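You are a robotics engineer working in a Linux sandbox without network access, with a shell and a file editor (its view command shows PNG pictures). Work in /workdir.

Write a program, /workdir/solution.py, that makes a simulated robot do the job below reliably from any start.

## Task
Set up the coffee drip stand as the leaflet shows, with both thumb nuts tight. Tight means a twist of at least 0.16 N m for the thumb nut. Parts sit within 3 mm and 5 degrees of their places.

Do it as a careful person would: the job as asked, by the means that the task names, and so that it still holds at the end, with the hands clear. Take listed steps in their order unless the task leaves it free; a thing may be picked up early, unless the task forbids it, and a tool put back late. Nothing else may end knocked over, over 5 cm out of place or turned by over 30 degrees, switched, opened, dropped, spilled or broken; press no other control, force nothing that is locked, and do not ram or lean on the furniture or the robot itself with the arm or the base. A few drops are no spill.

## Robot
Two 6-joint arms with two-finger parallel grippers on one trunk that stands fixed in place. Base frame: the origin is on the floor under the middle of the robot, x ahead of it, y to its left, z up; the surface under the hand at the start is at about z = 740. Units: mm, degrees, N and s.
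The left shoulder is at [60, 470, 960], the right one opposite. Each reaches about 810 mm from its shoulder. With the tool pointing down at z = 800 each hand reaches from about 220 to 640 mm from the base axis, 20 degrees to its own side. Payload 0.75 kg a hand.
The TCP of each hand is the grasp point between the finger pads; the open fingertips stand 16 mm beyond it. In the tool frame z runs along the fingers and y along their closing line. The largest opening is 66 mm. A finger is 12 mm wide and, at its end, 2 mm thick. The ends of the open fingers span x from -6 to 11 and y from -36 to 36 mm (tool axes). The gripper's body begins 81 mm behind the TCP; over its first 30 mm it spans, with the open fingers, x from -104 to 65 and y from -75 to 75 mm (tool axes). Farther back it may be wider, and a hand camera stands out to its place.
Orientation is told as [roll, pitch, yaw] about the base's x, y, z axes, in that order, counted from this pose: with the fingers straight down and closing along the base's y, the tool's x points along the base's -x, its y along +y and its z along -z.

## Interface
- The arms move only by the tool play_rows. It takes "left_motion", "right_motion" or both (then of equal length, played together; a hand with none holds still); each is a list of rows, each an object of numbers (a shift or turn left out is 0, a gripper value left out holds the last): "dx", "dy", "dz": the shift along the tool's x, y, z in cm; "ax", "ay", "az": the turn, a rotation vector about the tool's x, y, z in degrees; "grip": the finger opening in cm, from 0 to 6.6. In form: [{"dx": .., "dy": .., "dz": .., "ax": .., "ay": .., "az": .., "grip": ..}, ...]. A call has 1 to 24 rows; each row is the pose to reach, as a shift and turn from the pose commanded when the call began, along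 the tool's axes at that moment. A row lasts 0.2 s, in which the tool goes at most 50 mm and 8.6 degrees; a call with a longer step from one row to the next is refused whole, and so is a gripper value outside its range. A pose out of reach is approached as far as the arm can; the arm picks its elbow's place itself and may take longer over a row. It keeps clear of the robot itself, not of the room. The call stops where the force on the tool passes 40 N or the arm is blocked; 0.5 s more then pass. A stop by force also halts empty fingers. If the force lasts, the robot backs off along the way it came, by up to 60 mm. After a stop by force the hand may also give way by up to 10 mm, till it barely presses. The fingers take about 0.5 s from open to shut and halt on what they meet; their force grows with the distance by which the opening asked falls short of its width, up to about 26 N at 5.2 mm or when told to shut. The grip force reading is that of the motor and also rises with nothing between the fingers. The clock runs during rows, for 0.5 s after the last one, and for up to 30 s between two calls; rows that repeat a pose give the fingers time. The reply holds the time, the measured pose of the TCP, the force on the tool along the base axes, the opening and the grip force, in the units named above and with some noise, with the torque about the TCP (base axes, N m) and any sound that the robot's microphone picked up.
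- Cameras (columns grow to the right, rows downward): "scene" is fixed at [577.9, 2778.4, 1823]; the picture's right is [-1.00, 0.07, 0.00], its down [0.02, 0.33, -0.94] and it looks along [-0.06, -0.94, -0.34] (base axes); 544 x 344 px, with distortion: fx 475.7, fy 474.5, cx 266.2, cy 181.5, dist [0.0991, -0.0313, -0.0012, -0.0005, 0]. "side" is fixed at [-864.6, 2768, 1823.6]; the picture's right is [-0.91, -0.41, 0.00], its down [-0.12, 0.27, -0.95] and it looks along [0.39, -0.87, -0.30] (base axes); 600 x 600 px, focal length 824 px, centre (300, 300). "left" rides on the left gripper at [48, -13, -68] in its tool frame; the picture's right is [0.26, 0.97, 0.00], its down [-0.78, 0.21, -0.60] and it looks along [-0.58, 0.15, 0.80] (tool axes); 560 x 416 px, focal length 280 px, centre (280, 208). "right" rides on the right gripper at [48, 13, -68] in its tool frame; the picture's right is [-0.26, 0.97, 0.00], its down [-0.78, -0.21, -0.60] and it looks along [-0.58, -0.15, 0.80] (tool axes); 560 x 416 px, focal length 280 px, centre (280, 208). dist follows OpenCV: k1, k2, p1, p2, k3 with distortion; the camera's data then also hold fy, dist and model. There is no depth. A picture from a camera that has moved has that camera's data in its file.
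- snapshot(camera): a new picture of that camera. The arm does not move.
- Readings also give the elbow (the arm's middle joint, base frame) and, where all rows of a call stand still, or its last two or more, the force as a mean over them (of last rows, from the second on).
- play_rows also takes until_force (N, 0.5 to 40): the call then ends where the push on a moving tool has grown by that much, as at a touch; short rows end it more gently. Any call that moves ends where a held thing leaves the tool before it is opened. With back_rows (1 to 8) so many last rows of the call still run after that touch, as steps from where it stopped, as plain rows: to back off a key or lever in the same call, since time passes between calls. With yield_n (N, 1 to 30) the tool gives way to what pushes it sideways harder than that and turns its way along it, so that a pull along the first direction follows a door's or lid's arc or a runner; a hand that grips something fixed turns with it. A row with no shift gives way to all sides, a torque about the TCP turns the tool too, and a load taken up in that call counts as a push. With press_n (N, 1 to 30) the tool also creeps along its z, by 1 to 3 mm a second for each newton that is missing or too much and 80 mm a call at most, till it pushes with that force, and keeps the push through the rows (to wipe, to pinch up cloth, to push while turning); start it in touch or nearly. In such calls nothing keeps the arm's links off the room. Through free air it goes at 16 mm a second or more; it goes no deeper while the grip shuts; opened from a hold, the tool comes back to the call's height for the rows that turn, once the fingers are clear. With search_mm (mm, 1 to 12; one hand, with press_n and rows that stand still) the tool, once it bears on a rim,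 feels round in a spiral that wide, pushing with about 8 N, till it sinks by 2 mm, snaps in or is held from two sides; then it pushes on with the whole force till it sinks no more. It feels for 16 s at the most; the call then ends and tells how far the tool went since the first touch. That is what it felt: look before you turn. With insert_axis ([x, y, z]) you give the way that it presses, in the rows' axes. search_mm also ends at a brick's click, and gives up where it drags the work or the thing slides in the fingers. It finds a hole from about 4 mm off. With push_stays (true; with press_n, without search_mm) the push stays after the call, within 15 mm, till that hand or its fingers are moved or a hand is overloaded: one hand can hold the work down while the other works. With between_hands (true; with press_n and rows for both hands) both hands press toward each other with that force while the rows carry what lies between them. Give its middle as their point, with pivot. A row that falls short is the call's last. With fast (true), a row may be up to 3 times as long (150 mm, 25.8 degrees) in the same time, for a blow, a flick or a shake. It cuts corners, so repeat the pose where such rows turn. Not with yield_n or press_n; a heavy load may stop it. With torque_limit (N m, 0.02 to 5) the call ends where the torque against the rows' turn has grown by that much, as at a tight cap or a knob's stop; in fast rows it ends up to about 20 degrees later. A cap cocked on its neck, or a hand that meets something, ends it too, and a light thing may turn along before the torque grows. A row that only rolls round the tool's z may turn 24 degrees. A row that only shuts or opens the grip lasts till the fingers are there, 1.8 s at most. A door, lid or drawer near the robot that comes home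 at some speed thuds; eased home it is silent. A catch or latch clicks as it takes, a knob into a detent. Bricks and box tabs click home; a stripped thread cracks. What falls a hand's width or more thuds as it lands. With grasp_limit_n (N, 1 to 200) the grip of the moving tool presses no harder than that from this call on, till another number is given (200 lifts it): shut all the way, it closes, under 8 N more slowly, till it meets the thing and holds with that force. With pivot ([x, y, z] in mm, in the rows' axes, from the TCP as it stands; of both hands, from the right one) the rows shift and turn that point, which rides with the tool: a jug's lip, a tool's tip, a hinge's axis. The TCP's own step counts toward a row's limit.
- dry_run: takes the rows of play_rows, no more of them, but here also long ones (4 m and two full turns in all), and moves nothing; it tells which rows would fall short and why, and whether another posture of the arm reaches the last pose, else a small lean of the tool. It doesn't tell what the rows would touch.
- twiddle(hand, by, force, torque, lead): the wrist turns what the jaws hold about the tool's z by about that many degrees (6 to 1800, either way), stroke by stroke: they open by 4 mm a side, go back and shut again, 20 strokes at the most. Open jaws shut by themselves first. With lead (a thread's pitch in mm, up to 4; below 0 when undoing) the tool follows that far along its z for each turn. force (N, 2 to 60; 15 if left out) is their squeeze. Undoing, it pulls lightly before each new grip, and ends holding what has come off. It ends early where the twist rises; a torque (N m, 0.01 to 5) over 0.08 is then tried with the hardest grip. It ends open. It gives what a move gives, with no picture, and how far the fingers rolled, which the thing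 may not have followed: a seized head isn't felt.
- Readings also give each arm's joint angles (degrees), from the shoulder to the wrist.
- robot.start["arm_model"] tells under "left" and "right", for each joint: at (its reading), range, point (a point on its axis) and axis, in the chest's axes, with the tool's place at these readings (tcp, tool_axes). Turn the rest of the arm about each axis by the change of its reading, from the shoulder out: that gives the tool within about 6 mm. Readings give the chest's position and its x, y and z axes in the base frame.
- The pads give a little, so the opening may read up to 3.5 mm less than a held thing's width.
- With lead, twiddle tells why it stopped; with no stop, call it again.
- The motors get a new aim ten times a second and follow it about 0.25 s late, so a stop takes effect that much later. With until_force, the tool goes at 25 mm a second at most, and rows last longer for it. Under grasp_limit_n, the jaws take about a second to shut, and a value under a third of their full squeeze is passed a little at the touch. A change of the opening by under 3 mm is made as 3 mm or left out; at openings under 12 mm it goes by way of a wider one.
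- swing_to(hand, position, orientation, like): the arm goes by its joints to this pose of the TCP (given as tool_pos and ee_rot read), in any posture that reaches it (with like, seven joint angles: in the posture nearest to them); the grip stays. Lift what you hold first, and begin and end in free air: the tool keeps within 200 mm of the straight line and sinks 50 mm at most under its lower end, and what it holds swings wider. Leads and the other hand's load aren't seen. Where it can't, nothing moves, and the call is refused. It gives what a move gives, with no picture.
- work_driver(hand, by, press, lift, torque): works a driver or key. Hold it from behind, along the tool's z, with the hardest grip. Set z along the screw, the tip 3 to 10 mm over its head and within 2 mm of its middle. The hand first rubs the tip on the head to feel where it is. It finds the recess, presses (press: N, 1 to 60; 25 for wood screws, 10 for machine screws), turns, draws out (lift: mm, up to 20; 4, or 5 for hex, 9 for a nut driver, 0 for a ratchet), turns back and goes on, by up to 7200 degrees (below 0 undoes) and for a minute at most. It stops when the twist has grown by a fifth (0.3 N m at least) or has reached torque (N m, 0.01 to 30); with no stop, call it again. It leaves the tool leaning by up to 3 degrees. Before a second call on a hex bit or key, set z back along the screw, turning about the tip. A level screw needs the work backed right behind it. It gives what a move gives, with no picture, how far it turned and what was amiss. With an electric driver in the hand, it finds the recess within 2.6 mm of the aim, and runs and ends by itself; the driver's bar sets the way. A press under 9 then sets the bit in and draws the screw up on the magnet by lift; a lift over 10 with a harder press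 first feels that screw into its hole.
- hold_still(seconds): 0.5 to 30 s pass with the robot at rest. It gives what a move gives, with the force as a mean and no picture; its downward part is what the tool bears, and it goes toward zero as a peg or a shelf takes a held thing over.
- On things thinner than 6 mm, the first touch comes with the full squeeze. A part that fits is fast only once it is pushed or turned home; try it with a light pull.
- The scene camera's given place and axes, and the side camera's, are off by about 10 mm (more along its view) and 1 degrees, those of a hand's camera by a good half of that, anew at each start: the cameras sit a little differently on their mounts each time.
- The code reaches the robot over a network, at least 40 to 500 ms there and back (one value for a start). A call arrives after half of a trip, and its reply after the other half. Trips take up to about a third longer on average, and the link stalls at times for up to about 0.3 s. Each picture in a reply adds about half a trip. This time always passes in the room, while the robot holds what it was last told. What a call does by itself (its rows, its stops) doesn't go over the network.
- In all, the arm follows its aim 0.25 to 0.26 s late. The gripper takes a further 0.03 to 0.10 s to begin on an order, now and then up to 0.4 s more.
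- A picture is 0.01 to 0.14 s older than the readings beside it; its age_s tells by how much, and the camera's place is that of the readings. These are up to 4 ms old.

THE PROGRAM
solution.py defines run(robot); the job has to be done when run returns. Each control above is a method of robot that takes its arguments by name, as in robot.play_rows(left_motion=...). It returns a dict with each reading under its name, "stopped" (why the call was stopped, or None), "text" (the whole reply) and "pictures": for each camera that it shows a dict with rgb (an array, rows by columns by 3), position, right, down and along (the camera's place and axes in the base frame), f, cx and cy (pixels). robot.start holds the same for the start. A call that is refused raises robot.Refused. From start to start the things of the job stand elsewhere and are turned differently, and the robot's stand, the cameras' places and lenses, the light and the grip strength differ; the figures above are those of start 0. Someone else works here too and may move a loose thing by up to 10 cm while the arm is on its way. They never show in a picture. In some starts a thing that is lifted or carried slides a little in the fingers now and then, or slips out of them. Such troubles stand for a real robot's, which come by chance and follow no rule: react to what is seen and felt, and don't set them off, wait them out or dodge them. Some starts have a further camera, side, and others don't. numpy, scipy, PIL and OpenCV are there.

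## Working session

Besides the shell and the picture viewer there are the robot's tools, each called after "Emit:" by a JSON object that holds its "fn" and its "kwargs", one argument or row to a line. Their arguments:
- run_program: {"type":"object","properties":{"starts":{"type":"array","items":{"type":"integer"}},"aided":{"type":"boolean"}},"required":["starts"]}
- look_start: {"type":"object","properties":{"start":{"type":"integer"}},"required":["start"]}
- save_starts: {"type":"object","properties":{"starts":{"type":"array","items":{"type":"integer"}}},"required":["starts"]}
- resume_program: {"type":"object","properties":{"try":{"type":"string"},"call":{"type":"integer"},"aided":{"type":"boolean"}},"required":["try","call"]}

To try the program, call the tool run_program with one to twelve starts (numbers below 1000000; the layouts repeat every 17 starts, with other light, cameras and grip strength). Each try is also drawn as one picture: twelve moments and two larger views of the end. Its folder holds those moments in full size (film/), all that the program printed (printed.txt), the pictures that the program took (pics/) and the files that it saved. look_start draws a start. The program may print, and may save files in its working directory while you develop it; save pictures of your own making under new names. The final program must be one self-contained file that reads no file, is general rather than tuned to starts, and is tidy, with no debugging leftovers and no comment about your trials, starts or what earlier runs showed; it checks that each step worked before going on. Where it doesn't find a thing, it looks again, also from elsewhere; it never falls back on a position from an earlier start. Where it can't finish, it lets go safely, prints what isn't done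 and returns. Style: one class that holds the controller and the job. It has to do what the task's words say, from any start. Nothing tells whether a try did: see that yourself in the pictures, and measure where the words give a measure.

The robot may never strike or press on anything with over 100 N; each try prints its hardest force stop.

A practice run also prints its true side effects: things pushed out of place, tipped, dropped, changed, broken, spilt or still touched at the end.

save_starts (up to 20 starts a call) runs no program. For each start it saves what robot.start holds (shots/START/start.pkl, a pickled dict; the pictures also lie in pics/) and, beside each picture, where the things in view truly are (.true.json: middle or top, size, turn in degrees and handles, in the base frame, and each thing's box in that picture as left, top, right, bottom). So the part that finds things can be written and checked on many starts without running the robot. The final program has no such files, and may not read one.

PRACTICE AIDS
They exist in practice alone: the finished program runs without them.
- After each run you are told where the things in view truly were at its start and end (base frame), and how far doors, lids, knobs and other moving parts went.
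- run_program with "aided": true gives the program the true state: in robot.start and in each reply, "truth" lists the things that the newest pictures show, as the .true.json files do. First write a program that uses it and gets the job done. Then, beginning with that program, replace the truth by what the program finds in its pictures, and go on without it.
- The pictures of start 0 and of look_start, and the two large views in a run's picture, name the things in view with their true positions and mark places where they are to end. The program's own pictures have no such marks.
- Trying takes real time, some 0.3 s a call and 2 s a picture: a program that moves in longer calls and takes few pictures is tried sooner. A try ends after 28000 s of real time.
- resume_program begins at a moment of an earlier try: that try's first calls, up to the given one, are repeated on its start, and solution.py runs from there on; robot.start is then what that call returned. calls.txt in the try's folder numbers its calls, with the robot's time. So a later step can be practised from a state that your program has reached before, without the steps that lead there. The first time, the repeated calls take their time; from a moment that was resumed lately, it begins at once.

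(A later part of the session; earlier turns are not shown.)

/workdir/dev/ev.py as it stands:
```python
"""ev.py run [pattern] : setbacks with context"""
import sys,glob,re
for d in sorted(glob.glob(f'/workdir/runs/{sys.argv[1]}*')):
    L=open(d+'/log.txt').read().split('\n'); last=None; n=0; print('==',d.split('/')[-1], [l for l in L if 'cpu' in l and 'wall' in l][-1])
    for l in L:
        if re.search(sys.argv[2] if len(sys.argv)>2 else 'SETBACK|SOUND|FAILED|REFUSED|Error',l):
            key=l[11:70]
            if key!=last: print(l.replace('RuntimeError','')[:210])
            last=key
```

```bash
cd /workdir && cat src/f_class.py src/h_motion.py src/i_survey.py src/j_planning.py src/z_run.py
```

```text
# ---------------------------------------------------------------- the controller and the job

class DripStand:
    def __init__(self, robot):
        self.robot, self.things, self.seats, self.cov = robot, [], [], np.zeros((0, 0))
        self.base, self.board, self.dice = None, pose([500, 0, BOARD_Z]), np.random.default_rng(0)
        self.setbacks, self.lost, self.tried, self.shunned = 0, {}, None, []
        self.mishaps = RuntimeError, ValueError, IndexError, robot.Refused
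        self.arms = [self.make_arm('left', 1), self.make_arm('right', -1)]
        self.note(robot.start)
        for arm in self.arms:
            arm.seen_at, arm.aim = arm.q, self.command_for(arm, arm.q)
            arm.doubt[:, 0, 0] += (.2 * DEG + PLAY) ** 2

    def make_arm(self, name, side):
        picture = self.robot.start['pictures'][name]
        mount = pose([47.4, -12.3 * side, -67.8], Rotation.from_euler('ZXZ', [-90 - 14.83 * side, 36.64, 180], True).as_matrix())
        return Record(name=name, side=side, mount=mount, errors=np.zeros(24), states=self.add_states(ARM_ERRORS), load=None,
                      lens=Record(focal=picture['f'], centre=np.array([picture['cx'], picture['cy']]) - .5, size=picture['rgb'].shape[:2]),
                      play=PLAY, doubt=np.eye(2) * ((.05 * DEG + .2 * PLAY) ** 2)[:, None, None])

    def note(self, reply):
        self.reply = reply
        for arm in self.arms:
            arm.q, arm.width = read_joints(reply, arm.name, arm.side), reply[arm.name + '_width']

    # ------------------------------------------------------------ moving

    def send(self, arm, poses, grip=None, **options):
        """Plays commanded poses, a row each, in one call. Tells whether they all ran."""
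        rows = [dict(zip(('dx', 'dy', 'dz', 'ax', 'ay', 'az'), map(float, delta(inv(arm.aim) @ T, np.eye(4)) / spread(10, 1)))) for T in poses]
        if grip is not None:
            rows[0]['grip'] = float(np.clip(grip, 0, OPEN)) / 10
        self.note(self.robot.play_rows(**{arm.name + '_motion': rows}, **options))
        ran = not self.reply['stopped'] and 'out of reach' not in self.reply['text']
        arm.aim = poses[-1] if ran else forward(arm.side, arm.q)
        return ran

    def play(self, arm, aims, grip=None, **options):
        """Plays commanded poses in steps that a row can take. After a stop the arm is made to stay where it is."""
        poses = [arm.aim]
        for T in aims:
            twist, start = delta(T, poses[-1]), poses[-1]
            count = int(max(norm(twist[:3]) / 48, norm(twist[3:]) / (8.4 * DEG))) + 1
            poses += [nudge(start, twist * (k + 1) / count) for k in range(count)]
        for first in range(1, len(poses), 24):
            if not self.send(arm, poses[first:first + 24], grip, **options):
                arm.stop = self.reply['stopped'] or 'out of reach'
                arm.doubt[:, 0, 0] += (.1 * DEG + PLAY / 2) ** 2
                self.send(arm, [self.command_for(arm, arm.q)])
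                if 'torque_limit' not in options or 'torque' not in arm.stop:
                    raise RuntimeError('the %s arm was stopped: %s' % (arm.name, arm.stop))
                return False
        return True

    def command_for(self, arm, q):
        return forward(arm.side, q - DROOP * sagging(arm.side, q))

    def drive(self, arm, path, grip=None, free=True, **options):
        """Follows joint readings, a row each. Each joint is led by the play that its friction gives it."""
        steps = np.diff(np.vstack([arm.q, path]), axis=0)
        heading = np.sign(steps) * (np.abs(steps).sum(0) > .5 * SCATTER)
        led = path + heading * arm.play
        rows = np.clip(np.vstack([led, led[-1], path[-1]]), JOINT_LOW - [0, 0, 4 * DEG, 0, 0, 0], JOINT_HIGH + [0, 0, 4 * DEG, 0, 0, 0])
        done = self.play(arm, self.command_for(arm, rows), grip, **options)
        if done and free:
            self.learn_play(arm, path[-1], heading[-1], np.abs(steps).sum())
        return done

    def learn_play(self, arm, goal, heading, way):
        """Splits each joint's miss into an error of the commanded pose and an error of the play."""
        arm.doubt += np.diag([.03 * DEG + .0015 * way, .015 * DEG + .0007 * way]) ** 2 * (.5 + PLAY / DEG)[:, None, None] ** 2
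        H = np.c_[np.abs(heading), -heading][:, None]
        link = arm.doubt @ H.transpose(0, 2, 1)
        gain = link / (H @ link + SCATTER[:, None, None] ** 2)
        arm.doubt -= gain @ H @ arm.doubt
        offset, more = gain[..., 0].T * np.clip(arm.q - goal, -2 * DEG, 2 * DEG)
        arm.aim, arm.play = self.command_for(arm, goal + offset), np.clip(arm.play + more, 0, 1.8 * DEG)

    def move(self, arm, goal, pace, free=True):
        """Takes the tool straight to a true pose, at about pace mm a row."""
        start = self.tool(arm)
        twist = delta(goal, start)
        shares = eased(max(norm(twist[:3]) / pace, norm(twist[3:]) / (5 * DEG)))
        self.drive(arm, self.joints_for(arm, nudge(start, shares * twist)), free=free)

    def settle(self, arm, goal, within, free=True):
        """Takes the tool to a true pose and then takes out what it misses."""
        for _ in range(4):
            if norm(delta(goal, self.tool(arm)) * [1, 1, .5 * free, 80, 80, 80]) < within:
                break
            self.move(arm, goal, 8, free=free)

    def set_grip(self, arm, width):
        self.play(arm, [arm.aim], width)

    def travel(self, arm, goal, grip=None):
        """Takes the tool to a true pose round all that is in the way."""
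        stops = self.find_way(arm, goal, max(arm.width, grip or 0))
        self.drive(arm, joint_path(arm.side, [arm.q, *stops]), grip)

    def park(self, arm):
        goal = hand_pose([300, 400 * arm.side, 1060])
        if norm(delta(goal, self.tool(arm))) > 40:
            self.travel(arm, goal, None if arm.load else OPEN)

    # ------------------------------------------------------------ finding things

    def best_views(self, views, shape, T):
        """The three views that show a pose best, and how much of it they show together."""
        spots = carry(T, shape.points[::8])
        seen = [project(view.lens, view.camera, spots) for view in views]
        shares = np.array([((depth > 15) & uncovered(view, pixels)).mean() for view, (pixels, depth) in zip(views, seen)])
        best = np.argsort(shares ** 3 / [norm(spots[0] - view.camera[:3, 3]) ** 2 for view in views])[:-4:-1]
        return [views[k] for k in best], shares[best].sum()

    def fit_guess(self, shape, T, views, others, patches):
        """Fits a part from a rough guess of its pose. The quality is marked down for wrong colours, scant sight and lack of a footing."""
        for size in (4, 1.5):
            about = swaying(shape, T, size)
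            fit = align([(view, view.camera) for view in views[:1 if shape.radius > 90 else 3]], others + [(shape, T)], len(others), about @ about.T)
            T = fit.pose
            if fit.quality < .15:
                break
        fit.quality = (fit.quality - .3 * ramp(backing(patches, shape, T)[1], .25, .05)) * (fit.count > 15)
        if self.base:
            gap = abs(gaps([(FIXTURES, self.board), *others], carry(T, shape.points), 40).min()) - shape.radius / 20
            on_counter = carry(inv(self.board) @ T, shape.middle)[X] > COUNTER_EDGE
            fit.quality *= ramp(self.best_views(views, shape, T)[1], .4, .8) * ramp(gap, 14, 5) * on_counter
        fit.shape, fit.merit = shape, (fit.quality - .3 - .05 * (tilt_of(T) > 150 * DEG)) * np.sqrt(fit.count)
        return fit

    def fit_best(self, groups, views, others):
        """The best fit from groups of guesses about one part, each a shape and its poses."""
        shape, T = groups[0][0], groups[0][1][0]
        views = self.best_views(views, shape, T)[0]
        patches = [colour_patch(view, others, carry(T, shape.middle), 1.25 * shape.radius + 20) for view in views]
        starts = [sorted(((*backing(patches, shape, T), shape, T) for T in poses), key=lambda start: -start[0]) for shape, poses in groups]
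        starts.sort(key=lambda group: -group[0][0])
        fits = [self.fit_guess(shape, T, views, others, patches) for group in starts for total, mean, shape, T in group[:2]
                if total > .55 * starts[0][0][0] and mean > .05]
        if starts[0][0][1] > 0 and all(fit.quality < CLEAR_FIT for fit in fits):
            fits += [self.fit_guess(shape, climb(patches, shape, T), views, others, patches) for (*_, shape, T), *_ in starts[:3]]
        best = max(fits, key=lambda fit: fit.merit, default=Record(quality=0))
        if .3 < best.quality < CLEAR_FIT and shape.radius < 20:
            fits = [self.fit_guess(shape, T, views, others, patches) for T in tumbled(shape, best.pose)]
            best = max(best, *fits, key=lambda fit: fit.merit)
        return best

    def guesses_at(self, kind, key, point, yaw):
        """All the ways in which a part may rest on what lies under a point."""
        eye = point + 50 * UP
        floor = eye[Z] - min(trace(self.obstacles(), eye, -UP[None])[0][0], 150)
        tilts = (0, 18, *RESTS[kind]) if kind in RESTS else (0, 10, 25) if self.base else (0,)
        return ([(SHAPES[kind], guesses(SHAPES[kind], key, tilt, point, yaw, floor)) for tilt in tilts]
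                + [(IN_HOLDER[kind], guesses(IN_HOLDER[kind], key, 0, point, yaw, floor)) for name in IN_HOLDER if name == kind])

    def find(self, kind, views, count=1, hints=(), least=GOOD_FIT):
        """Fits of parts of a kind that the views show and the map lacks, best first. Hints are poses to try as well."""
        shape, known, fits, found = SHAPES[kind], self.bodies(), [], []
        weights = [unexplained(view, known, GUISES[kind][0].colour) for view in views]
        levels = [(WORKTOP, BOARD_Z)] + [(ON_BRIDGE, bridge.pose[Z, 3] + 12) for bridge in self.parts('bridge') if bridge.placed]
        for region, level in levels:
            for guise in GUISES[kind]:
                for score, point, yaw in colour_seeds(guise, views, weights, self.board[:2, 3], region, level, count + 3):
                    clear = [(fit.shape, fit.pose) for fit in fits if fit.quality > CLEAR_FIT]
                    if score > .1 and len(clear) < count:
                        fits.append(self.fit_best(self.guesses_at(kind, guise.key, point, yaw), views, known + clear))
        fits += [self.fit_best([(shape, [T])], views, known) for T in hints]
        for fit in sorted((fit for fit in fits if fit.quality > least), key=lambda fit: -fit.quality):
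            taken = [other.pose for other in found + self.parts(kind)]
            if all(norm((fit.pose - T)[:3] @ [*shape.middle, 1]) > 1.4 * shape.high[X] for T in taken):
                found.append(fit)
        return found[:count]

    def view_of(self, arm, point, heading, distance=340, slant=0):
        """Takes a picture of a point from above, as nearly along a heading, from a distance and at a slant as there is room for."""
        lean, aside, farther = np.reshape(np.meshgrid(range(-5, 60, 5), range(-60, 61, 20), (0, 40, 80, 130)), (3, -1))
        T = viewing_pose(arm.mount, np.array(point, float), distance + farther, (heading + aside) * DEG, lean * DEG)
        cost = strain(self.joints_for(arm, T)) + self.pose_cost(arm, T, OPEN, self.obstacles(), extra=20)
        if np.isfinite(cost.min()):
            self.travel(arm, T[(cost + ((lean - slant) / 20) ** 2 + (aside / 10) ** 2 + farther / 15).argmin()], OPEN)
        return self.snap(arm)

    def glance(self, place, aside, distance, slant=0):
        """Takes a picture of a place with the nearer hand, and corrects the map by it."""
        arm = self.arms[int(place[Y] < 0)]
        self.park(self.other(arm))
        x, y, _ = place - shoulder(arm.side)
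        view = self.view_of(arm, place, np.arctan2(y, x) / DEG + aside + self.dice.uniform(-20, 20), distance, slant)
        self.absorb(view)
        return view

    def look(self, arm, suspect=None):
        """Takes a picture and corrects the map by it. Gives how well the suspect fits, or None if it is out of view."""
        view = self.snap(arm)
        fits = self.absorb(view, suspect=suspect)
        for thing in self.loose_parts():
            if id(thing) in fits and not thing.holder and self.prominence(view, thing) > .06:
                thing.misfits = (thing.misfits + 1) * (fits[id(thing)] < .25)
        return fits.get(id(suspect))

    def first_views(self, arm):
        """Looks at the middle of the counter until the camera's place on the hand and the stand's base are known."""
        views = []
        for x, y, heading in ((510, -20, -25), (400, 50, -5), (560, 120, 0), (480, -90, -40), (620, 0, -30)):
            views.append(self.view_of(arm, [x, y * arm.side, BOARD_Z], heading * arm.side))
            if len(views) > 1:
                arm.mount, quality = fit_mount(views, arm.mount)
                for view in views:
                    self.absorb(view, [])
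                    for fit in [] if self.things else self.find('base', [view]):
                        if fit.quality > .55:
                            self.base = self.add_thing('base', pose([*fit.pose[:2, 3], BOARD_Z]), spread([12, 12, .3], [.02, .02, 1.5]))
                if self.things and quality > .65:
                    break
        if not self.things:
            raise RuntimeError("the stand's base is not in sight")
        for view in views:
            self.absorb(view)
        self.board = self.base.pose
        return views

    def survey(self):
        """Maps the base and all loose parts. Those that lean are marked for a closer look."""
        views = []
        for arm in self.arms:
            self.park(arm)
        for arm in self.arms:
            views += self.first_views(arm)
            for x, y, heading in SIGHTS:
                views.append(self.view_of(arm, carry(self.base.pose, np.array([x, y * arm.side, 0])), heading * arm.side))
                self.absorb(views[-1])
            self.park(arm)
        self.board = self.base.pose
        for kind in COUNTS:
            self.adopt(kind, self.find(kind, views, self.missing(kind)), views)
        for thing in self.loose_parts():
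            thing.misfits = 2 * (tilt_of(thing.pose) > 8 * DEG)

    def parts(self, kind):
        return [thing for thing in self.things if thing.kind == kind]

    def examine(self, kind, T):
        """Looks at a likely part closely from several sides, a small one also aslant, and adds it to the map if it is there."""
        shape = SHAPES[kind]
        views = [self.glance(carry(T, shape.middle), aside, 160 + 1.5 * shape.radius, 12 * abs(aside) / shape.radius) for aside in (-40, 0, 40)]
        self.adopt(kind, self.find(kind, views, 1, [T]), views)

    def seek(self, kind, hints=()):
        """Looks for the parts of a kind that the map lacks: where one was last, then all over the counter."""
        places, views = [carry(self.board, np.array([x, y * side, 0])) for side in (1, -1) for x, y, _ in [*SIGHTS, (-120, 40, 0)]], []
        if kind in self.lost:
            near, hints = carry(self.lost[kind], SHAPES[kind].middle), [self.lost[kind], *hints]
            places = [near, near, *sorted(places, key=lambda place: norm(place - near))]
        for place in places:
            if self.missing(kind):
                views.append(self.glance(place, 0, 300))
                for fit in self.find(kind, views[-3:], self.missing(kind), hints, .3):
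                    self.examine(kind, fit.pose)
        self.lost.pop(kind, None)

    def missing(self, kind):
        return COUNTS[kind] - len(self.parts(kind))

    def review(self):
        """Finds again what has been lost, and what the pictures no longer show where the map has it."""
        for kind in list(self.lost):
            self.seek(kind)
        for thing in self.loose_parts():
            if thing.misfits > 1:
                self.forget(thing)
                self.seek(thing.kind)

    def adopt(self, kind, fits, views):
        """Adds parts to the map, with what they stand in."""
        things = [self.add_thing(kind, fit.pose, spread(4, 4)) for fit in fits]
        for thing, fit in zip(things, fits):
            if fit.shape is not thing.shape and len(self.parts(HOLDERS[kind])) < COUNTS[kind]:
                holder = self.add_thing(HOLDERS[kind], fit.pose, spread(20, 20))
                self.pin(holder, fit.pose, spread(.6, [.6, .6, 2]), thing)
        for view in views:
            self.absorb(view, things)
        for thing in things:
            self.bed(thing)
        return things

    def bed(self, thing):
        """Takes in that a part on the board, away from its edges, lies in one of its ways of resting."""
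        tilt, hinge = tilt_of(thing.pose), unit(np.cross(UP, thing.pose[:3, Z]))
        miss = min((rest * DEG - tilt for rest in (0, *RESTS.get(thing.kind, ()))), key=abs)
        middle = pose(carry(thing.pose, thing.shape.middle))
        T = nudge(middle, np.r_[0, 0, 0, miss * hinge]) @ inv(middle) @ thing.pose
        height = carry(T, thing.shape.points)[:, Z].min() - BOARD_Z - RAILS[Z] * (thing.kind == 'bridge')
        inside = beyond_board(carry(inv(self.board), middle[:3, 3])) < -6
        if inside and abs(height) < 10 and abs(miss) < np.clip(320 / thing.shape.radius, 5, 20) * DEG:
            self.pin(thing, shifted(T, -height * UP), spread([1e3, 1e3, .3], [.4, .4, 1e3]), self.base)

    # ------------------------------------------------------------ planning

    def other(self, arm):
        return self.arms[arm is self.arms[0]]

    def obstacles(self, but=None):
        """The robot's body, the furniture and all things that stand by themselves."""
        standing = [(thing.shape, thing.pose) for thing in self.things if not thing.holder and thing is not but]
        return [(BODY, pose()), (FIXTURES, self.board), *standing]

    def pose_cost(self, arm, T, width, bodies, load=None, extra=0., mind_other=False, spare=0.):
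        """The cost of tool poses by how near the arm comes to anything; infinite where it would touch."""
        centres, radii, wanted = arm_balls(arm.side, T, width, load)
        reach = radii + wanted + extra
        gap = gaps(bodies, centres, reach)
        if mind_other:
            other = self.other(arm)
            balls = arm_balls(other.side, self.tool(other), other.width, other.load)
            near = np.flatnonzero(norm(centres[:, ::6, None] - balls[0][::4]).min((1, 2)) < 250)
            gap[near] = np.minimum(gap[near], ball_gaps(centres[near], balls))
        inside = (radii + 10 - gaps([(LEAFLET, self.board @ LEAFLET_PLACE)], centres, radii + 10)).max(-1)
        return crowding(((gap - radii + spare) / (wanted + extra)).min(-1)) + (inside / 20) ** 2

    def holding_costs(self, arm, thing, T, width, room, own=(), chosen=False):
        """The cost of each tool pose for taking or leaving a part, with the fingers opening by room on each side.

        Margins shrink for a pose that has been chosen already, and after setbacks. Poses that failed cost more."""
        cost, fit = np.full(T.shape[:-2], np.inf), T[..., Z, Z] < .4
        if fit.any():
            stations = T[fit], shifted(T[fit], rise_of(thing.kind) * UP), backed(T[fit], 50)
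            cost[fit] = np.max([strain(self.joints_for(arm, at), (not chosen) * .7 * DEG) for at in stations], 0)
        for failed in self.shunned:
            cost += 2 * ramp(norm(norm((T - failed) * [60, 60, 60, 1])), 40, 0)
        width, worst, bodies = np.broadcast_to(width, cost.shape), np.zeros(cost.shape), self.obstacles(thing)
        spare = .4 * min(self.setbacks, 4) + 1.5 * chosen
        for way, opening, more in [(way, opened(width, room), own) for way in (0, 12, 25, 50)] + [(0, width + 2, ())]:
            fit = np.isfinite(cost + worst)
            if fit.any():
                worst[fit] = np.maximum(worst[fit], self.pose_cost(arm, backed(T[fit], way), opening[fit], [*bodies, *more], spare=spare))
        return cost + worst

    def blocked(self, arm, thing, T, width, room):
        return np.isinf(self.holding_costs(arm, thing, T[None], width, room, chosen=True)[0])

    def grip_costs(self, thing, W, room, wanted):
        """The cost for each arm of each wanted grip, in each turn of the part's symmetry, with the part at W."""
        grips = GRIPS[thing.kind]
        costs = np.full((2, len(grips.cost), len(grips.spins)), np.inf)
        for arm, cost, rows in zip(self.arms, costs, map(np.flatnonzero, wanted)):
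            T = W @ grips.spins @ grips.pose[rows, None]
            cost[rows] = self.holding_costs(arm, thing, T, grips.width[rows, None], room, [(thing.shape, W)])
        return costs

    def way_costs(self, arm, ways, width):
        """The cost of ways through the air, each given by its stops as joint readings. A load is kept low and over the counter."""
        lengths = norm(np.diff(forward(arm.side, ways)[..., :3, 3], axis=1)) + 150 * norm(np.diff(ways, axis=1))
        counts = np.int32(lengths.max(0) / 28) + 1
        q = np.concatenate([np.linspace(ways[:, k], ways[:, k + 1], count + 1, axis=1)[:, 1:] for k, count in enumerate(counts)], 1)
        T = self.tool(arm, q.reshape(-1, 6))
        near = np.minimum(self.pose_cost(arm, T, width, self.obstacles(), arm.load, 25, True), 200).reshape(len(ways), -1)
        x, _, z = carry(inv(self.board), T[:, :3, 3]).T
        risk = bool(arm.load) * (z / 600 + 2 * ramp(x, COUNTER_EDGE + 50, COUNTER_EDGE)).reshape(near.shape)
        return ((.2 + near ** 2 + risk) * np.repeat(lengths / counts, counts, 1)).sum(1) / 30, near.max(1)

    def find_way(self, arm, goal, width):
        """The best of many ways to a tool pose that rise and draw in at both ends."""
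        ends = np.array([self.tool(arm), goal])
        inward = unit((shoulder(arm.side) - ends[:, :3, 3]) * [1, 1, 0])
        for count, scale in ((24, 1), (80, 1.7)):
            draws = self.dice.random((count, 2, 2, 1)) * np.linspace(0, scale, count)[:, None, None, None] ** .5
            stops = self.joints_for(arm, shifted(ends, 180 * draws[:, :, 0] * UP + 130 * draws[:, :, 1] * inward))
            stops = stops[np.isfinite(strain(stops).sum(1)) | (np.arange(count) == 0)]
            ways = np.concatenate([np.tile(arm.q, (len(stops), 1, 1)), stops, np.tile(self.joints_for(arm, goal), (len(stops), 1, 1))], 1)
            cost, worst = self.way_costs(arm, ways, width)
            if worst[cost.argmin()] < 4:
                break
        if worst[cost.argmin()] > 100:
            raise RuntimeError('there is no free way for the %s arm' % arm.name)
        return ways[cost.argmin(), 1:]

    def standoff(self, arm, T, width):
        """The tool drawn back from a grip until it is clear of things."""
        ways = np.arange(50, 140, 15.)
        poses = backed(T, ways)
        cost = strain(self.joints_for(arm, poses)) + self.pose_cost(arm, poses, width, self.obstacles(), extra=15) + ways / 60
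        return poses[cost.argmin()]
def run(robot):
    DripStand(robot).assemble()
```

```bash
cd /workdir && cat src/e_consts.py; cat dev/ed.py; cat dev/t6.py; cat dev/par.sh
```

```text
# ---------------------------------------------------------------- paths and poses

# What an arm's readings may be wrong by: joint offsets, sag per N m, the hand's seat, and all the rest.
ARM_ERRORS = np.r_[np.array([1.5, 1.2, 1.2, 2.5, 2.5, 2.5, 0, .1, .2, .5, .5, 0]) * DEG, spread(.7, .3), spread(.8, .15)]
# Each joint's droop per N m, the play that friction gives it, and the scatter of where it comes to rest.
DROOP, PLAY, SCATTER = np.array([[0, .17, .12, .4, .3, 0], [.11, 1, .45, .13, .17, .14], [.08, .12, .14, .18, .17, .18]]) * DEG
MODEL_ERROR = np.diag(spread(.15, .15) ** 2)
GOOD_FIT, CLEAR_FIT = .4, .62
# How readily a held part slides and turns along the tool's axes, and which of these motions the pads bar.
IN_HAND, PINCHED = spread([1, .2, 1], [1, 2, .5]), np.array([False, True] * 3)
COUNTS = dict(bridge=1, pan=1, grid=1, lid=2, beaker=2, post=2, brush=1, disc=2, cup=2, nut=2)
# Where the left hand looks, told from the stand's base, and its heading in degrees; the right hand mirrors it.
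SIGHTS = [(-170, 300, 10), (-40, 420, -20), (110, 340, 15), (100, 170, -15), (-30, 180, 10)]
WORKTOP, ON_BRIDGE = np.array([[-240, -520], [290, 520]]), np.array([[-70, -190], [70, 190]])


def eased(rows):
    """Shares of a way, a row each, that start and end gently."""
    s = np.linspace(0, 1, int(rows) + 2)[1:, None]
    return s * s * (3 - 2 * s)


def joint_path(side, stops):
    fine = np.concatenate([np.linspace(a, b, 20, endpoint=False) for a, b in zip(stops, stops[1:])] + [stops[-1:]])
    rows = np.maximum(norm(np.diff(forward(side, fine)[:, :3, 3], axis=0)) / 28, norm(np.diff(fine, axis=0)) / (7 * DEG))
    rows = np.r_[0, np.cumsum(rows + 1e-9)]
    return np.stack([np.interp(eased(rows[-1])[:, 0] * rows[-1], rows, joint) for joint in fine.T], 1)


def hand_pose(point, heading=0., lean=0.):
    """The tool pointing down, leant so that the fingers point along heading, with the camera on the near side."""
    return pose(point, turn(Z, heading) @ turn(Y, -lean) @ DOWN)


def viewing_pose(mount, point, distance, heading, lean):
    """A tool pose from which the point shows above the fingertips in the picture."""
    return hand_pose(point, heading, lean) @ pose(-carry(mount, np.multiply.outer(distance, unit(np.array([0, -.42, 1])))))


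def strain(q, margin=.7 * DEG):
    """How awkward a posture is: 0 when easy, infinite within a margin of the joints' limits."""
    stooped, folded = 4 * (q[..., 1] - 63 * DEG), 2 * (q[..., 2] - 125 * DEG)
    straight = np.maximum(45 * DEG - q[..., 2], 4 * (34 * DEG - q[..., 2]))
    flat, rolled, twisted = 35 * DEG - q[..., 4], np.abs(q[..., 3]) - 60 * DEG, (np.abs(q[..., 5]) - 100 * DEG) / 3
    cost = sum((np.maximum(excess, 0) / (15 * DEG)) ** 2 for excess in (stooped, straight, folded, flat, rolled, twisted))
    return np.where(((q > JOINT_LOW + margin) & (q < JOINT_HIGH - margin)).all(-1), cost, np.inf)


# ---------------------------------------------------------------- room for the arms

# The board with its two rails, the counter and the walls, all told from the stand's base.
RAILS = [-142, 0, 8]
FIXTURES = make_shape(block(160, 430, -108, 0, at=(-30, 0)) + [b for y in (-90, 90) for b in block(35, 3.5, 0, RAILS[Z], at=(RAILS[X], y))]
                      + block(300, 900, -108, -8, at=(85, 0)) + block(600, 50, -108, 700, at=(-200, -650))
                      + block(50, 900, -108, 700, at=(435, 0)))
# The robot's own platform and the feet of its arms.
BODY = make_shape(block(183, 640, 780, 843) + [b for side in (1, -1) for b in block(75, 75, 843, 990, at=shoulder(side))])
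# The leaflet leans back somewhere in this space behind the base.
LEAFLET, LEAFLET_PLACE = make_shape(block(60, 300, -60, 320, at=(60, -10))), pose([150, 0, 0], turn(Y, 15 * DEG))


def gripper_balls():
    """The gripper as balls: centre, radius, the room that it should have, and the finger that it is on."""
    balls = []
    for back, across in ((1.2, 4), (5, 3), (10, 3), (17, 3), (26, 3), (38, 3), (53, 2), (72, 2)):
        x0, x1, y0, y1 = finger_section(back)
        r = (y1 - y0) / 2
        balls += [(x, s * (y0 + r), TIP - back, r, 1.5 + back / 6, s)
                  for x in np.linspace(min(x0, -5) + r, max(x1, 8.5) - r, across) for s in (-1, 1)]
    balls += [(48, y, -86, 22, 14, 0) for y in (-13, 13)]
    balls += [(x, y, -104, 24, 14, 0) for x in (-18, 10) for y in (-52, -18, 18, 52)]
    balls += [(x, y, z, 34, 16, 0) for x, z in ((-76, -120), (-48, -132)) for y in (-14, 14)]
    return np.array(balls + [(0, 0, z, 40, 18, 0) for z in (-150, -195)])


GRIPPER = gripper_balls()


def hand_balls(T, width):
    centres = GRIPPER[:, :3] + np.multiply.outer(np.multiply.outer(width, GRIPPER[:, 5] / 2), [0, 1, 0])
    return carry(T, centres), GRIPPER[:, 3], GRIPPER[:, 4]


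def arm_balls(side, T, width, load=None):
    """Centres, radii and wanted room of balls that cover hand, forearm and load at these tool poses."""
    points = chain(side, backward(side, T))[2]
    forearm = points[..., 3:4, :] + np.linspace(.2, 1, 5)[:, None] * (points[..., 2:3, :] - points[..., 3:4, :])
    parts = [hand_balls(T, width), (forearm, np.full(5, 38), np.full(5, 20))]
    if load:
        rim = load.shape.points[::1 + len(load.shape.points) // 60]
        parts.append((carry(T @ load.pose, rim), np.ones(len(rim)), np.full(len(rim), 4)))
    centres, radii, wanted = zip(*parts)
    return np.concatenate(centres, -2), np.concatenate(radii), np.concatenate(wanted)


def gaps(bodies, centres, reach):
    """Distance of points from the nearest body, reckoned only as far as reach."""
    points, gap = centres.reshape(-1, 3), np.broadcast_to(reach, centres.shape[:-1]).astype(float).ravel()
    for shape, T in bodies:
        near = np.arange(len(points))
        for axis, low, high in zip(T[:3, :3].T, shape.low, shape.high):
            along = points.take(near, 0) @ axis - T[:3, 3] @ axis
            near = near[np.maximum(low - along, along - high) < gap[near]]
        if len(near):
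            gap[near] = np.minimum(gap[near], distance(shape, carry(inv(T), points[near])))
    return gap.reshape(centres.shape[:-1])


def ball_gaps(centres, others):
    """Distance of points from the nearest of some balls."""
    squares = (centres ** 2).sum(-1)[..., None] + (others[0] ** 2).sum(-1)[..., None, :] - 2 * centres @ np.swapaxes(others[0], -1, -2)
    return (np.sqrt(np.abs(squares)) - others[1]).min(-1)


def crowding(share):
    """The cost of having only this share of the room that is wanted."""
    return np.where(share > -.2, 6 * np.maximum(1 - share, 0) ** 2, np.inf)


# ---------------------------------------------------------------- grips and seats

def make_grips(turns, depths, *spots, skews=(0,)):
    """All grips on a kind of part. A spot is a point, a heading, the part's width there and a cost.

    The fingers may also close askew on a part that is hard to reach; it then turns into the square grip."""
    leans = np.arange(-165, 166, 7.5) if turns > 2 else np.arange(-37.5, 98, 7.5)
    grips = [Record(pose=hand_pose(point, (heading + skew) * DEG, lean * DEG) @ pose([-.5, 0, depth - TIP]), width=width,
                    cost=cost + min((lean / 40) ** 2, abs(lean) / 20) + 4 * (lean < -25) + (max(depths) - depth) / 3 + abs(skew) / 4)
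             for skew in skews for point, heading, width, cost in spots for depth in depths for lean in leans]
    table = Record(**{name: np.array([getattr(grip, name) for grip in grips]) for name in ('pose', 'width', 'cost')})
    table.spins, table.square = spin(np.arange(turns) * 2 * np.pi / turns), len(grips) // len(skews)
    return table


GRIPS = dict(
    pan=make_grips(2, (4, 6), *[((43.6, y, 14.5), heading, 2.2, (y / 35) ** 2) for y in (-40, -20, 0, 20, 40) for heading in (90, -90)],
                   *[((0, 96.9, 14.5), heading, 2.2, 2) for heading in (0, 180)], skews=(0, -15, 15)),
    grid=make_grips(2, (6, 10), *[((-x, 0, 28 + x / 6), 0, 4.4, x / 8) for x in (0, 7, 13)], ((0, 0, 28), 90, 30.4, 4), skews=(0, -15, 15)),
    beaker=make_grips(24, (14, 4), ((0, 0, 58), 0, 56, 0), ((0, 0, 45), 0, 54, 1)),
    post=make_grips(4, (16, 3.5), *[((0, 0, z), 0, 15.4, cost) for z, cost in ((112, .3), (90, 0), (65, .3), (45, 1))]),
    bridge=make_grips(2, (7, 11), *[((0, y, 7), 90, 58.2, (y / 30) ** 2) for y in (*range(-80, 81, 20), -100, 100)],
                      *[((24.2, y, 7), 90, 9.6, 9) for y in (-CUP_Y, CUP_Y)]),
    nut=make_grips(24, (4, 6.5), ((0, 0, 11), 0, 27.6, 0), ((0, 0, 6.5), 0, 27.6, 5)),
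    cup=make_grips(24, (14, 4), ((0, 0, 44), 0, 55.8, 0), ((0, 0, 34), 0, 55.8, 1)),
    disc=make_grips(24, (4, 7), ((0, 0, 32), 0, 13.7, 0), ((0, 0, 1.1), 0, 48, 12)),
    lid=make_grips(24, (3.5, 6), ((0, 0, 20.5), 0, 18, 0), ((0, 0, 6.7), 0, 58.2, 12)),
    brush=make_grips(24, (5, 10), ((0, 0, 70), 0, 17.7, 0), ((0, 0, 55), 0, 17.7, .5)))

# The leaflet's steps. For each kind: what it sits on, where along and how high on that, how deep it sinks in,
# the room that it has there on each side, and from how high it may be let down.
STEPS = dict(pan=('base', [0], 18, 5, 1.2, 0), grid=('pan', [0], 4, 13.6, 1.5, 0),
             beaker=('grid', [-CUP_Y, CUP_Y], 14.2, 2.8, 3, 0), post=('base', [-POST_Y, POST_Y], 18, 23, .8, 0),
             bridge=('post', [0], 130, 24, .8, 0), nut=('post', [0], 148.5, 5.5, .8, 0),
             cup=('bridge', [-CUP_Y, CUP_Y], -4, 16, 1.6, 0), disc=('cup', [0], 18.7, 39, 2, 20),
             lid=('cup', [0], 52, 6, 2, 0), brush=('bridge', [0], -18.3, 30, 1, 10))
# The thread: its pitch, how far a nut runs down it, and the twist at which the turning stops (N m).
PITCH, RUN, TWIST = 1., 6.5, .22


def promising(kind, costs):
    """For each arm, the square grips that cost not much more than the best grip, in some turn and skew."""
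    return costs.reshape(2, -1, GRIPS[kind].square, costs.shape[-1]).min((1, 3)) < costs.min() + 14


def cheapest(*plans):
    return min(plans, key=lambda plan: plan.cost)


def rise_of(kind):
    """How far a part has to be lifted to come out of any seat or holder."""
    return max(15, STEPS[kind][3] + 10)


def make_spot(support, place, yaw=0):
    """A seat on which a part is only put down for a while."""
    return Record(supports=[support], place=np.array(place), attitude=turn(Z, yaw), depth=0, room=10, drop=0, final=False)


def lean_on(spot, shape, R):
    """Makes a spot one on which the part just touches down, leaning by R."""
    spot.attitude = spot.attitude @ R
    points = shape.points @ spot.attitude.T
    spot.place = spot.place - [*points[:, :2].mean(0), points[:, Z].min()]


def behind_stand(T):
    """Whether a pose, told from the base, is out of reach once the stand is up."""
    return (T[..., X, 3] > 50) & (np.abs(T[..., Y, 3]) < 175)


def opened(width, room):
    return np.clip(width + 2 * room, 13, OPEN)


def backed(T, way):
    """The tool drawn back along its fingers."""
    return T @ pose(np.multiply.outer(way, -UP))
import glob
def sub(old,new,count=1):
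    hits=[f for f in glob.glob('/workdir/src/*.py') if old in open(f).read()]
    assert len(hits)==1,(len(hits),old[:80])
    s=open(hits[0]).read(); assert count==0 or s.count(old)==count,(s.count(old),old[:80]); open(hits[0],'w').write(s.replace(old,new))
def redef(name,new):
    """replace a function or method by name"""
    import re
    for f in glob.glob('/workdir/src/*.py'):
        s=open(f).read(); m=re.search(r'^( *)def '+name+r'\(',s,re.M)
        if m:
            ind=len(m.group(1)); e=re.compile(r'\n\n*(?= {0,%d}\S)'%ind).search(s,m.end()); end=e.start() if e else len(s.rstrip('\n'))
            open(f,'w').write(s[:m.start()]+new.strip('\n')+s[end:] if new else s[:m.start()]+s[end:].lstrip('\n')); return
    raise KeyError(name)
exec(open('/workdir/dev/lib.py').read())
def fake(s):
    L=pickle.load(open(f'/workdir/runs/008_start17/log.pkl','rb'))
    class R: start=L[0][2]; Refused=KeyError
    j=DripStand(R); j.base=j.add_thing('base',pose([*BASES[s%17],748]),spread(1,1)); j.board=j.base.pose
    for t in layout(s):
        T=true_pose(t); c=np.array(t['centre'],float)
        if t['tilt']:
            r=c[:2]-BASES[s%17]-BOARD.mean(0); over=np.abs(r)-(BOARD[1]-BOARD.mean(0)); k=over.argmax(); out=np.eye(3)[k]*np.sign(r[k])
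            R_=Rotation.from_rotvec(np.cross(UP,out)*t['tilt']*DEG).as_matrix()@T[:3,:3]; T=pose(c-R_[:,2]*SHAPES[t['kind']].high[2]/2,R_)
        j.add_thing(t['kind'],T,spread(1,1))
        if t['kind'] in HOLDERS: j.add_thing(HOLDERS[t['kind']],T,spread(1,1))
    rng=np.random.default_rng(s)
    for a in j.arms: a.errors[:6]=rng.standard_normal(6)*[1,.4,.4,2.5,2.5,2.5]*DEG*(s>16)
    for a in j.arms: a.q=j.joints_for(a,hand_pose([300,400*a.side,1060]))
    return j
if __name__=='__main__':
  for s in [int(a) for a in sys.argv[1:]] or range(17):
    j=fake(s); t0=time.time(); out=[]
    for t in j.shut_in():
        p=j.plans_aside(t)[0]; out.append(f'aside {t.kind} {p.cost:.0f}')
        if np.isfinite(p.cost): t.pose=j.seat_pose(p.seat)
    for kind in STEPS:
        seats=j.seats_for(kind)
        for _ in range(6):
            if all(x.part for x in seats): break
            try:
                p=j.plan(kind,[x for x in seats if not x.part])
                if not np.isfinite(p.cost): raise RuntimeError('')
            except RuntimeError as e:
                out.append('!!'+kind+str(e)[:8]); t=[t for t in j.parts(kind) if not t.placed]
                for a,x in zip(t,[x for x in seats if not x.part]): a.pose=j.seat_pose(x); a.placed=True; x.part=a
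                break
            t=p.thing; out.append(f"{t.kind[:4]}{p.arm.name[0].upper()}{p.cost:.0f}/{(180-tilt_of(p.grip)/DEG)*np.sign(1e-6-p.grip[2,0]):.0f}"+('~' if norm(delta(p.grip,p.held))>.01 else '')+('' if p.seat.final else '>'))
            t.pose=j.seat_pose(p.seat)
            if p.seat.final: t.placed=True; p.seat.part=t
        if kind=='nut':
            for x in seats:
                if x.part:
                    x.place=x.place-RUN*UP
                    try: a,g=j.strokes_for(x.part,x); out.append(f'[{a.name[0]}{(len(g)-1)*7.5:.0f}/{180-tilt_of(g[0])/DEG:.0f}]')
                    except RuntimeError: out.append('!!screw')
    print(s,f'{time.time()-t0:.0f}s',*out,flush=True)
#!/bin/bash
# par.sh script args... : splits the args over two processes
s=$1; shift; a=(); b=(); k=0; for x in "$@"; do if ((k++%2)); then b+=($x); else a+=($x); fi; done
export OMP_NUM_THREADS=1 OPENBLAS_NUM_THREADS=1
python3 $s "${a[@]}" > /tmp/o1 2>&1 & sleep 1; python3 $s "${b[@]}" > /tmp/o2 2>&1; wait; cat /tmp/o1 /tmp/o2
```

```bash
cd /workdir && cp -r src src_025 && python3 dev/ev.py 025 'SETBACK|FAILED|DROP|EXC' | cut -c1-220 | head -100; grep -n -B12 -A25 'no grip takes' runs/025_start193/log.txt | cut -c1-200 | head -120
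```

```text
== 025_start126  919  1698 cpu 119 wall 2737
 368   636 SETBACK ('the nut is not where it was')
== 025_start129  957  1844 cpu 161 wall 3068
 302   565 DROP bridge 2/16 [364.6 -41.4 802.9] tilt 0
 305   568 SETBACK ('practice drop of the bridge')
 405   733 DROP nut 15/21 [ 475.3 -148.1  983. ] tilt 3
 408   736 SETBACK ('practice drop of the nut')
 891  1740 DROP brush 21/25 [493.  -51.6 984.6] tilt 0
 894  1743 SETBACK ('practice drop of the brush')
== 025_start131  952  2177 cpu 154 wall 3552
== 025_start134  879  2014 cpu 139 wall 3250
== 025_start136 1096  2339 cpu 190 wall 3564
  76   171 DROP pan 7/29 [537.  414.2 867.7] tilt 2
  79   175 SETBACK ('practice drop of the pan')
 143   293 SETBACK ('the right arm was stopped: stopped in row 11 (right hand): the held thing left the tool; the commanded pose is now the measured one')
 246   504 SETBACK ('the beaker is not where it was')
 436   900 DROP nut 31/37 [450.1 -97.4 954.4] tilt 0
 439   904 SETBACK ('practice drop of the nut')
 508  1057 SETBACK ('the nut sits askew')
 884  1937 DROP disc 4/26 [ 410.7 -402.7  842.6] tilt 1
 887  1940 SETBACK ('practice drop of the disc')
== 025_start137 1175  2169 cpu 171 wall 3455
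  85   158 DROP nut 15/17 [465.5  -1.8 795.2] tilt 0
  88   161 SETBACK ('practice drop of the nut')
 101   180 DROP pan 12/22 [554.5 142.  886.3] tilt 2
 104   183 SETBACK ('practice drop of the pan')
 263   460 SETBACK ('the beaker sits askew')
 438   748 DROP bridge 14/16 [556.8  23.1 972.4] tilt 1
 441   751 SETBACK ('practice drop of the bridge')
 507   870 SETBACK ('no grip takes the nut to its place')
== 025_start138 1371  3073 cpu 244 wall 5066
 105   261 DROP pan 1/10 [414.5 -43.9 783.5] tilt 1
 108   266 SETBACK ('practice drop of the pan')
 192   459 SETBACK ('the pan does not go in')
 260   591 DROP grid 11/15 [542.2 -54.2 829.2] tilt 0
 263   595 SETBACK ('practice drop of the grid')
 349   798 SETBACK ('the grid does not go in')
 445   996 SETBACK ('the beaker is not where it was')
 500  1116 DROP post 8/22 [530.  286.5 833.3] tilt 2
 503  1120 SETBACK ('practice drop of the post')
 537  1183 SETBACK ('the post cannot be seated as it is held')
 566  1241 SETBACK ('the fingers are held up at the post')
 763  1658 SETBACK ('the nut does not go in')
 768  1671 DROP nut 10/13 [387.1 -16.7 824.4] tilt 0
 771  1675 SETBACK ('practice drop of the nut')
1050  2395 SETBACK ('the cup is not where it was')
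== 025_start147 1027  2164 cpu 134 wall 3434
  92   207 SETBACK ('the fingers are held up at the pan')
== 025_start152 1119  2077 cpu 185 wall 3576
  84   174 DROP pan 17/22 [532.7  40.9 850. ] tilt 1
  87   177 SETBACK ('practice drop of the pan')
 275   488 DROP post 7/16 [537.7 276.4 812.2] tilt 1
 278   491 SETBACK ('practice drop of the post')
 390   671 DROP bridge 3/16 [399.9  40.7 802.9] tilt 1
 393   674 SETBACK ('practice drop of the bridge')
== 025_start157  945  1820 cpu 143 wall 2914
 142   282 SETBACK ('the grid is not where it was')
== 025_start176  664  2171 cpu 1096 wall 3179
 107   240 DROP pan 1/10 [464.7 -36.3 781.3] tilt 1
 110   243 SETBACK ('practice drop of the pan')
 172   360 DROP grid 11/25 [ 630.1 -293.2  918. ] tilt 2
 175   364 SETBACK ('practice drop of the grid')
 220   547 SETBACK ('no grid was found')
 659  2150 FAILED grid no grid was found
== 025_start193 1110  2073 cpu 178 wall 3444
 177   320 SETBACK ('no grip takes the beaker to its place')
 525   938 SETBACK ('the fingers are held up at the nut')
109- 167   308   settle 4 [ 0.6 -0.8 -0.3]
110- 168   310   rub 0 [ 0.2 -0.2 -0.5  0.1  0.  -0.2] F [7.2, 8.1, -2.8] | off [ 0.1 -0.2  5.1] tilt 0.1 sd 0.42
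111- 169   311   rub 0 [ 0.7 -0.   2.4  0.1 -0.4 -0. ] F [7.0, 8.6, 1.9] | off [ 1.   0.1 -0. ] tilt 0.4 sd 0.43
112- 171   314   settle 2 [ 0.  -0.4  0.1]
113- 172   315   grip 14 -> 13.4 f0.0 moved [0.6 0.1 3.2]
114- 175   318   look r base:0.69 pan:0.94 ?grid:0.76 
115- 177   320   look l base:0.71 pan:0.87 ?grid:0.77 
116- 177   320   end off [-0.1 -0.4  0.3] tilt 0.0
117- 177   320 STATE beaker
118- 177   320 cpu 43 wall 478
119- 177   320   plan cpu 19.6
120- 177   320   FORGET beaker [439.2 397.7 747.7] misfits 0
121: 177   320 SETBACK RuntimeError('no grip takes the beaker to its place')
122- 178   340   grip 66 -> 66.1 f0.1 moved [-0.1 -0.4  2.3]
123- 179   341   grip 23 -> 23.5 f0.1 moved [ 0.1 -0.1  0.2]
124- 183   351   look l  
125- 183   351   EXAMINE beaker [442.2 399.  782.2] tilt 6
126- 186   356   look l base:0.51 
127- 189   359   look l  
128- 192   363   look l  
129- 192   363   adopt beaker 0.68 [439.6 395.6 747.4] tilt 1
130- 192   363   SOUGHT beaker missing 1->0 cpu 3
131- 192   363   plan cpu 20.6
132- 192   363   FORGET beaker [439.6 395.6 747.4] misfits 0
133: 192   363 SETBACK RuntimeError('no grip takes the beaker to its place')
134- 193   387   grip 66 -> 66.1 f0.1 moved [-0.1  0.2  0.4]
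135- 194   387   grip 66 -> 66.1 f0.1 moved [0. 0. 0.]
136- 197   392   look l base:0.64 
137- 197   392   EXAMINE beaker [443.4 396.5 782.2] tilt 6
138- 200   396   look l base:0.48 
139- 203   400   look l  
140- 206   405   look l  
141- 206   405   adopt beaker 0.67 [439.3 395.7 747.6] tilt 1
142- 206   405   SOUGHT beaker missing 1->0 cpu 2
143- 206   405   plan cpu 5.1
144- 206   405 TAKE beaker left  cost 7.7 at [439.3 395.7 747.6] tilt 1 grip [ 0.5  0.1 50. ] rel 0 lean 1 heading -75
145- 210   420   look l base:0.57 ?beak:0.77 
146- 211   422   settle 1 [ 0.4  0.4 -1.3]
147- 213   423   look l base:0.57 ?beak:0.75 
148- 215   426   settle 2 [0.1 0.2 0.4]
149- 216   428   grip 0 -> 54.0 f22.8 moved [ 0.2 -0.2  0.2]
150- 217   429 PUT beaker left [451.2 159.3 748. ] STAGED
151- 219   430   look l base:0.52 *beak:0.53 | hand beaker [-5.7  1.5  0.6 -1.3 -4.7 -0.1] | off [ -9.8 231.7  12.4] tilt 5.5 sd 1.16
152- 221   436   settle 1 [-0.4 -0.7 -0.3]
153- 223   437   look l base:0.58 *beak:0.52 | hand beaker [-5.3  1.5  0.9 -1.4 -4.3 -0.2] | off [-0.2 -0.7 14.3] tilt 0.4 sd 0.96
154- 223   437   settle 0 [-0.5 -1.1  9.3]
155- 224   440   rub 0 [-1.3 -0.2  2.2  0.1  0.1 -0.2] F [-1.7, 1.0, 2.3] | off [-1.4 -0.2 -0.3] tilt 0.1 sd 0.96
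156- 225   441   grip 62 -> 61.9 f0.1 moved [0.1 0.  0.1]
157- 226   443   end off [-1.3 -0.2 -0. ] tilt 0.0
158- 226   443   plan cpu 0.8
```

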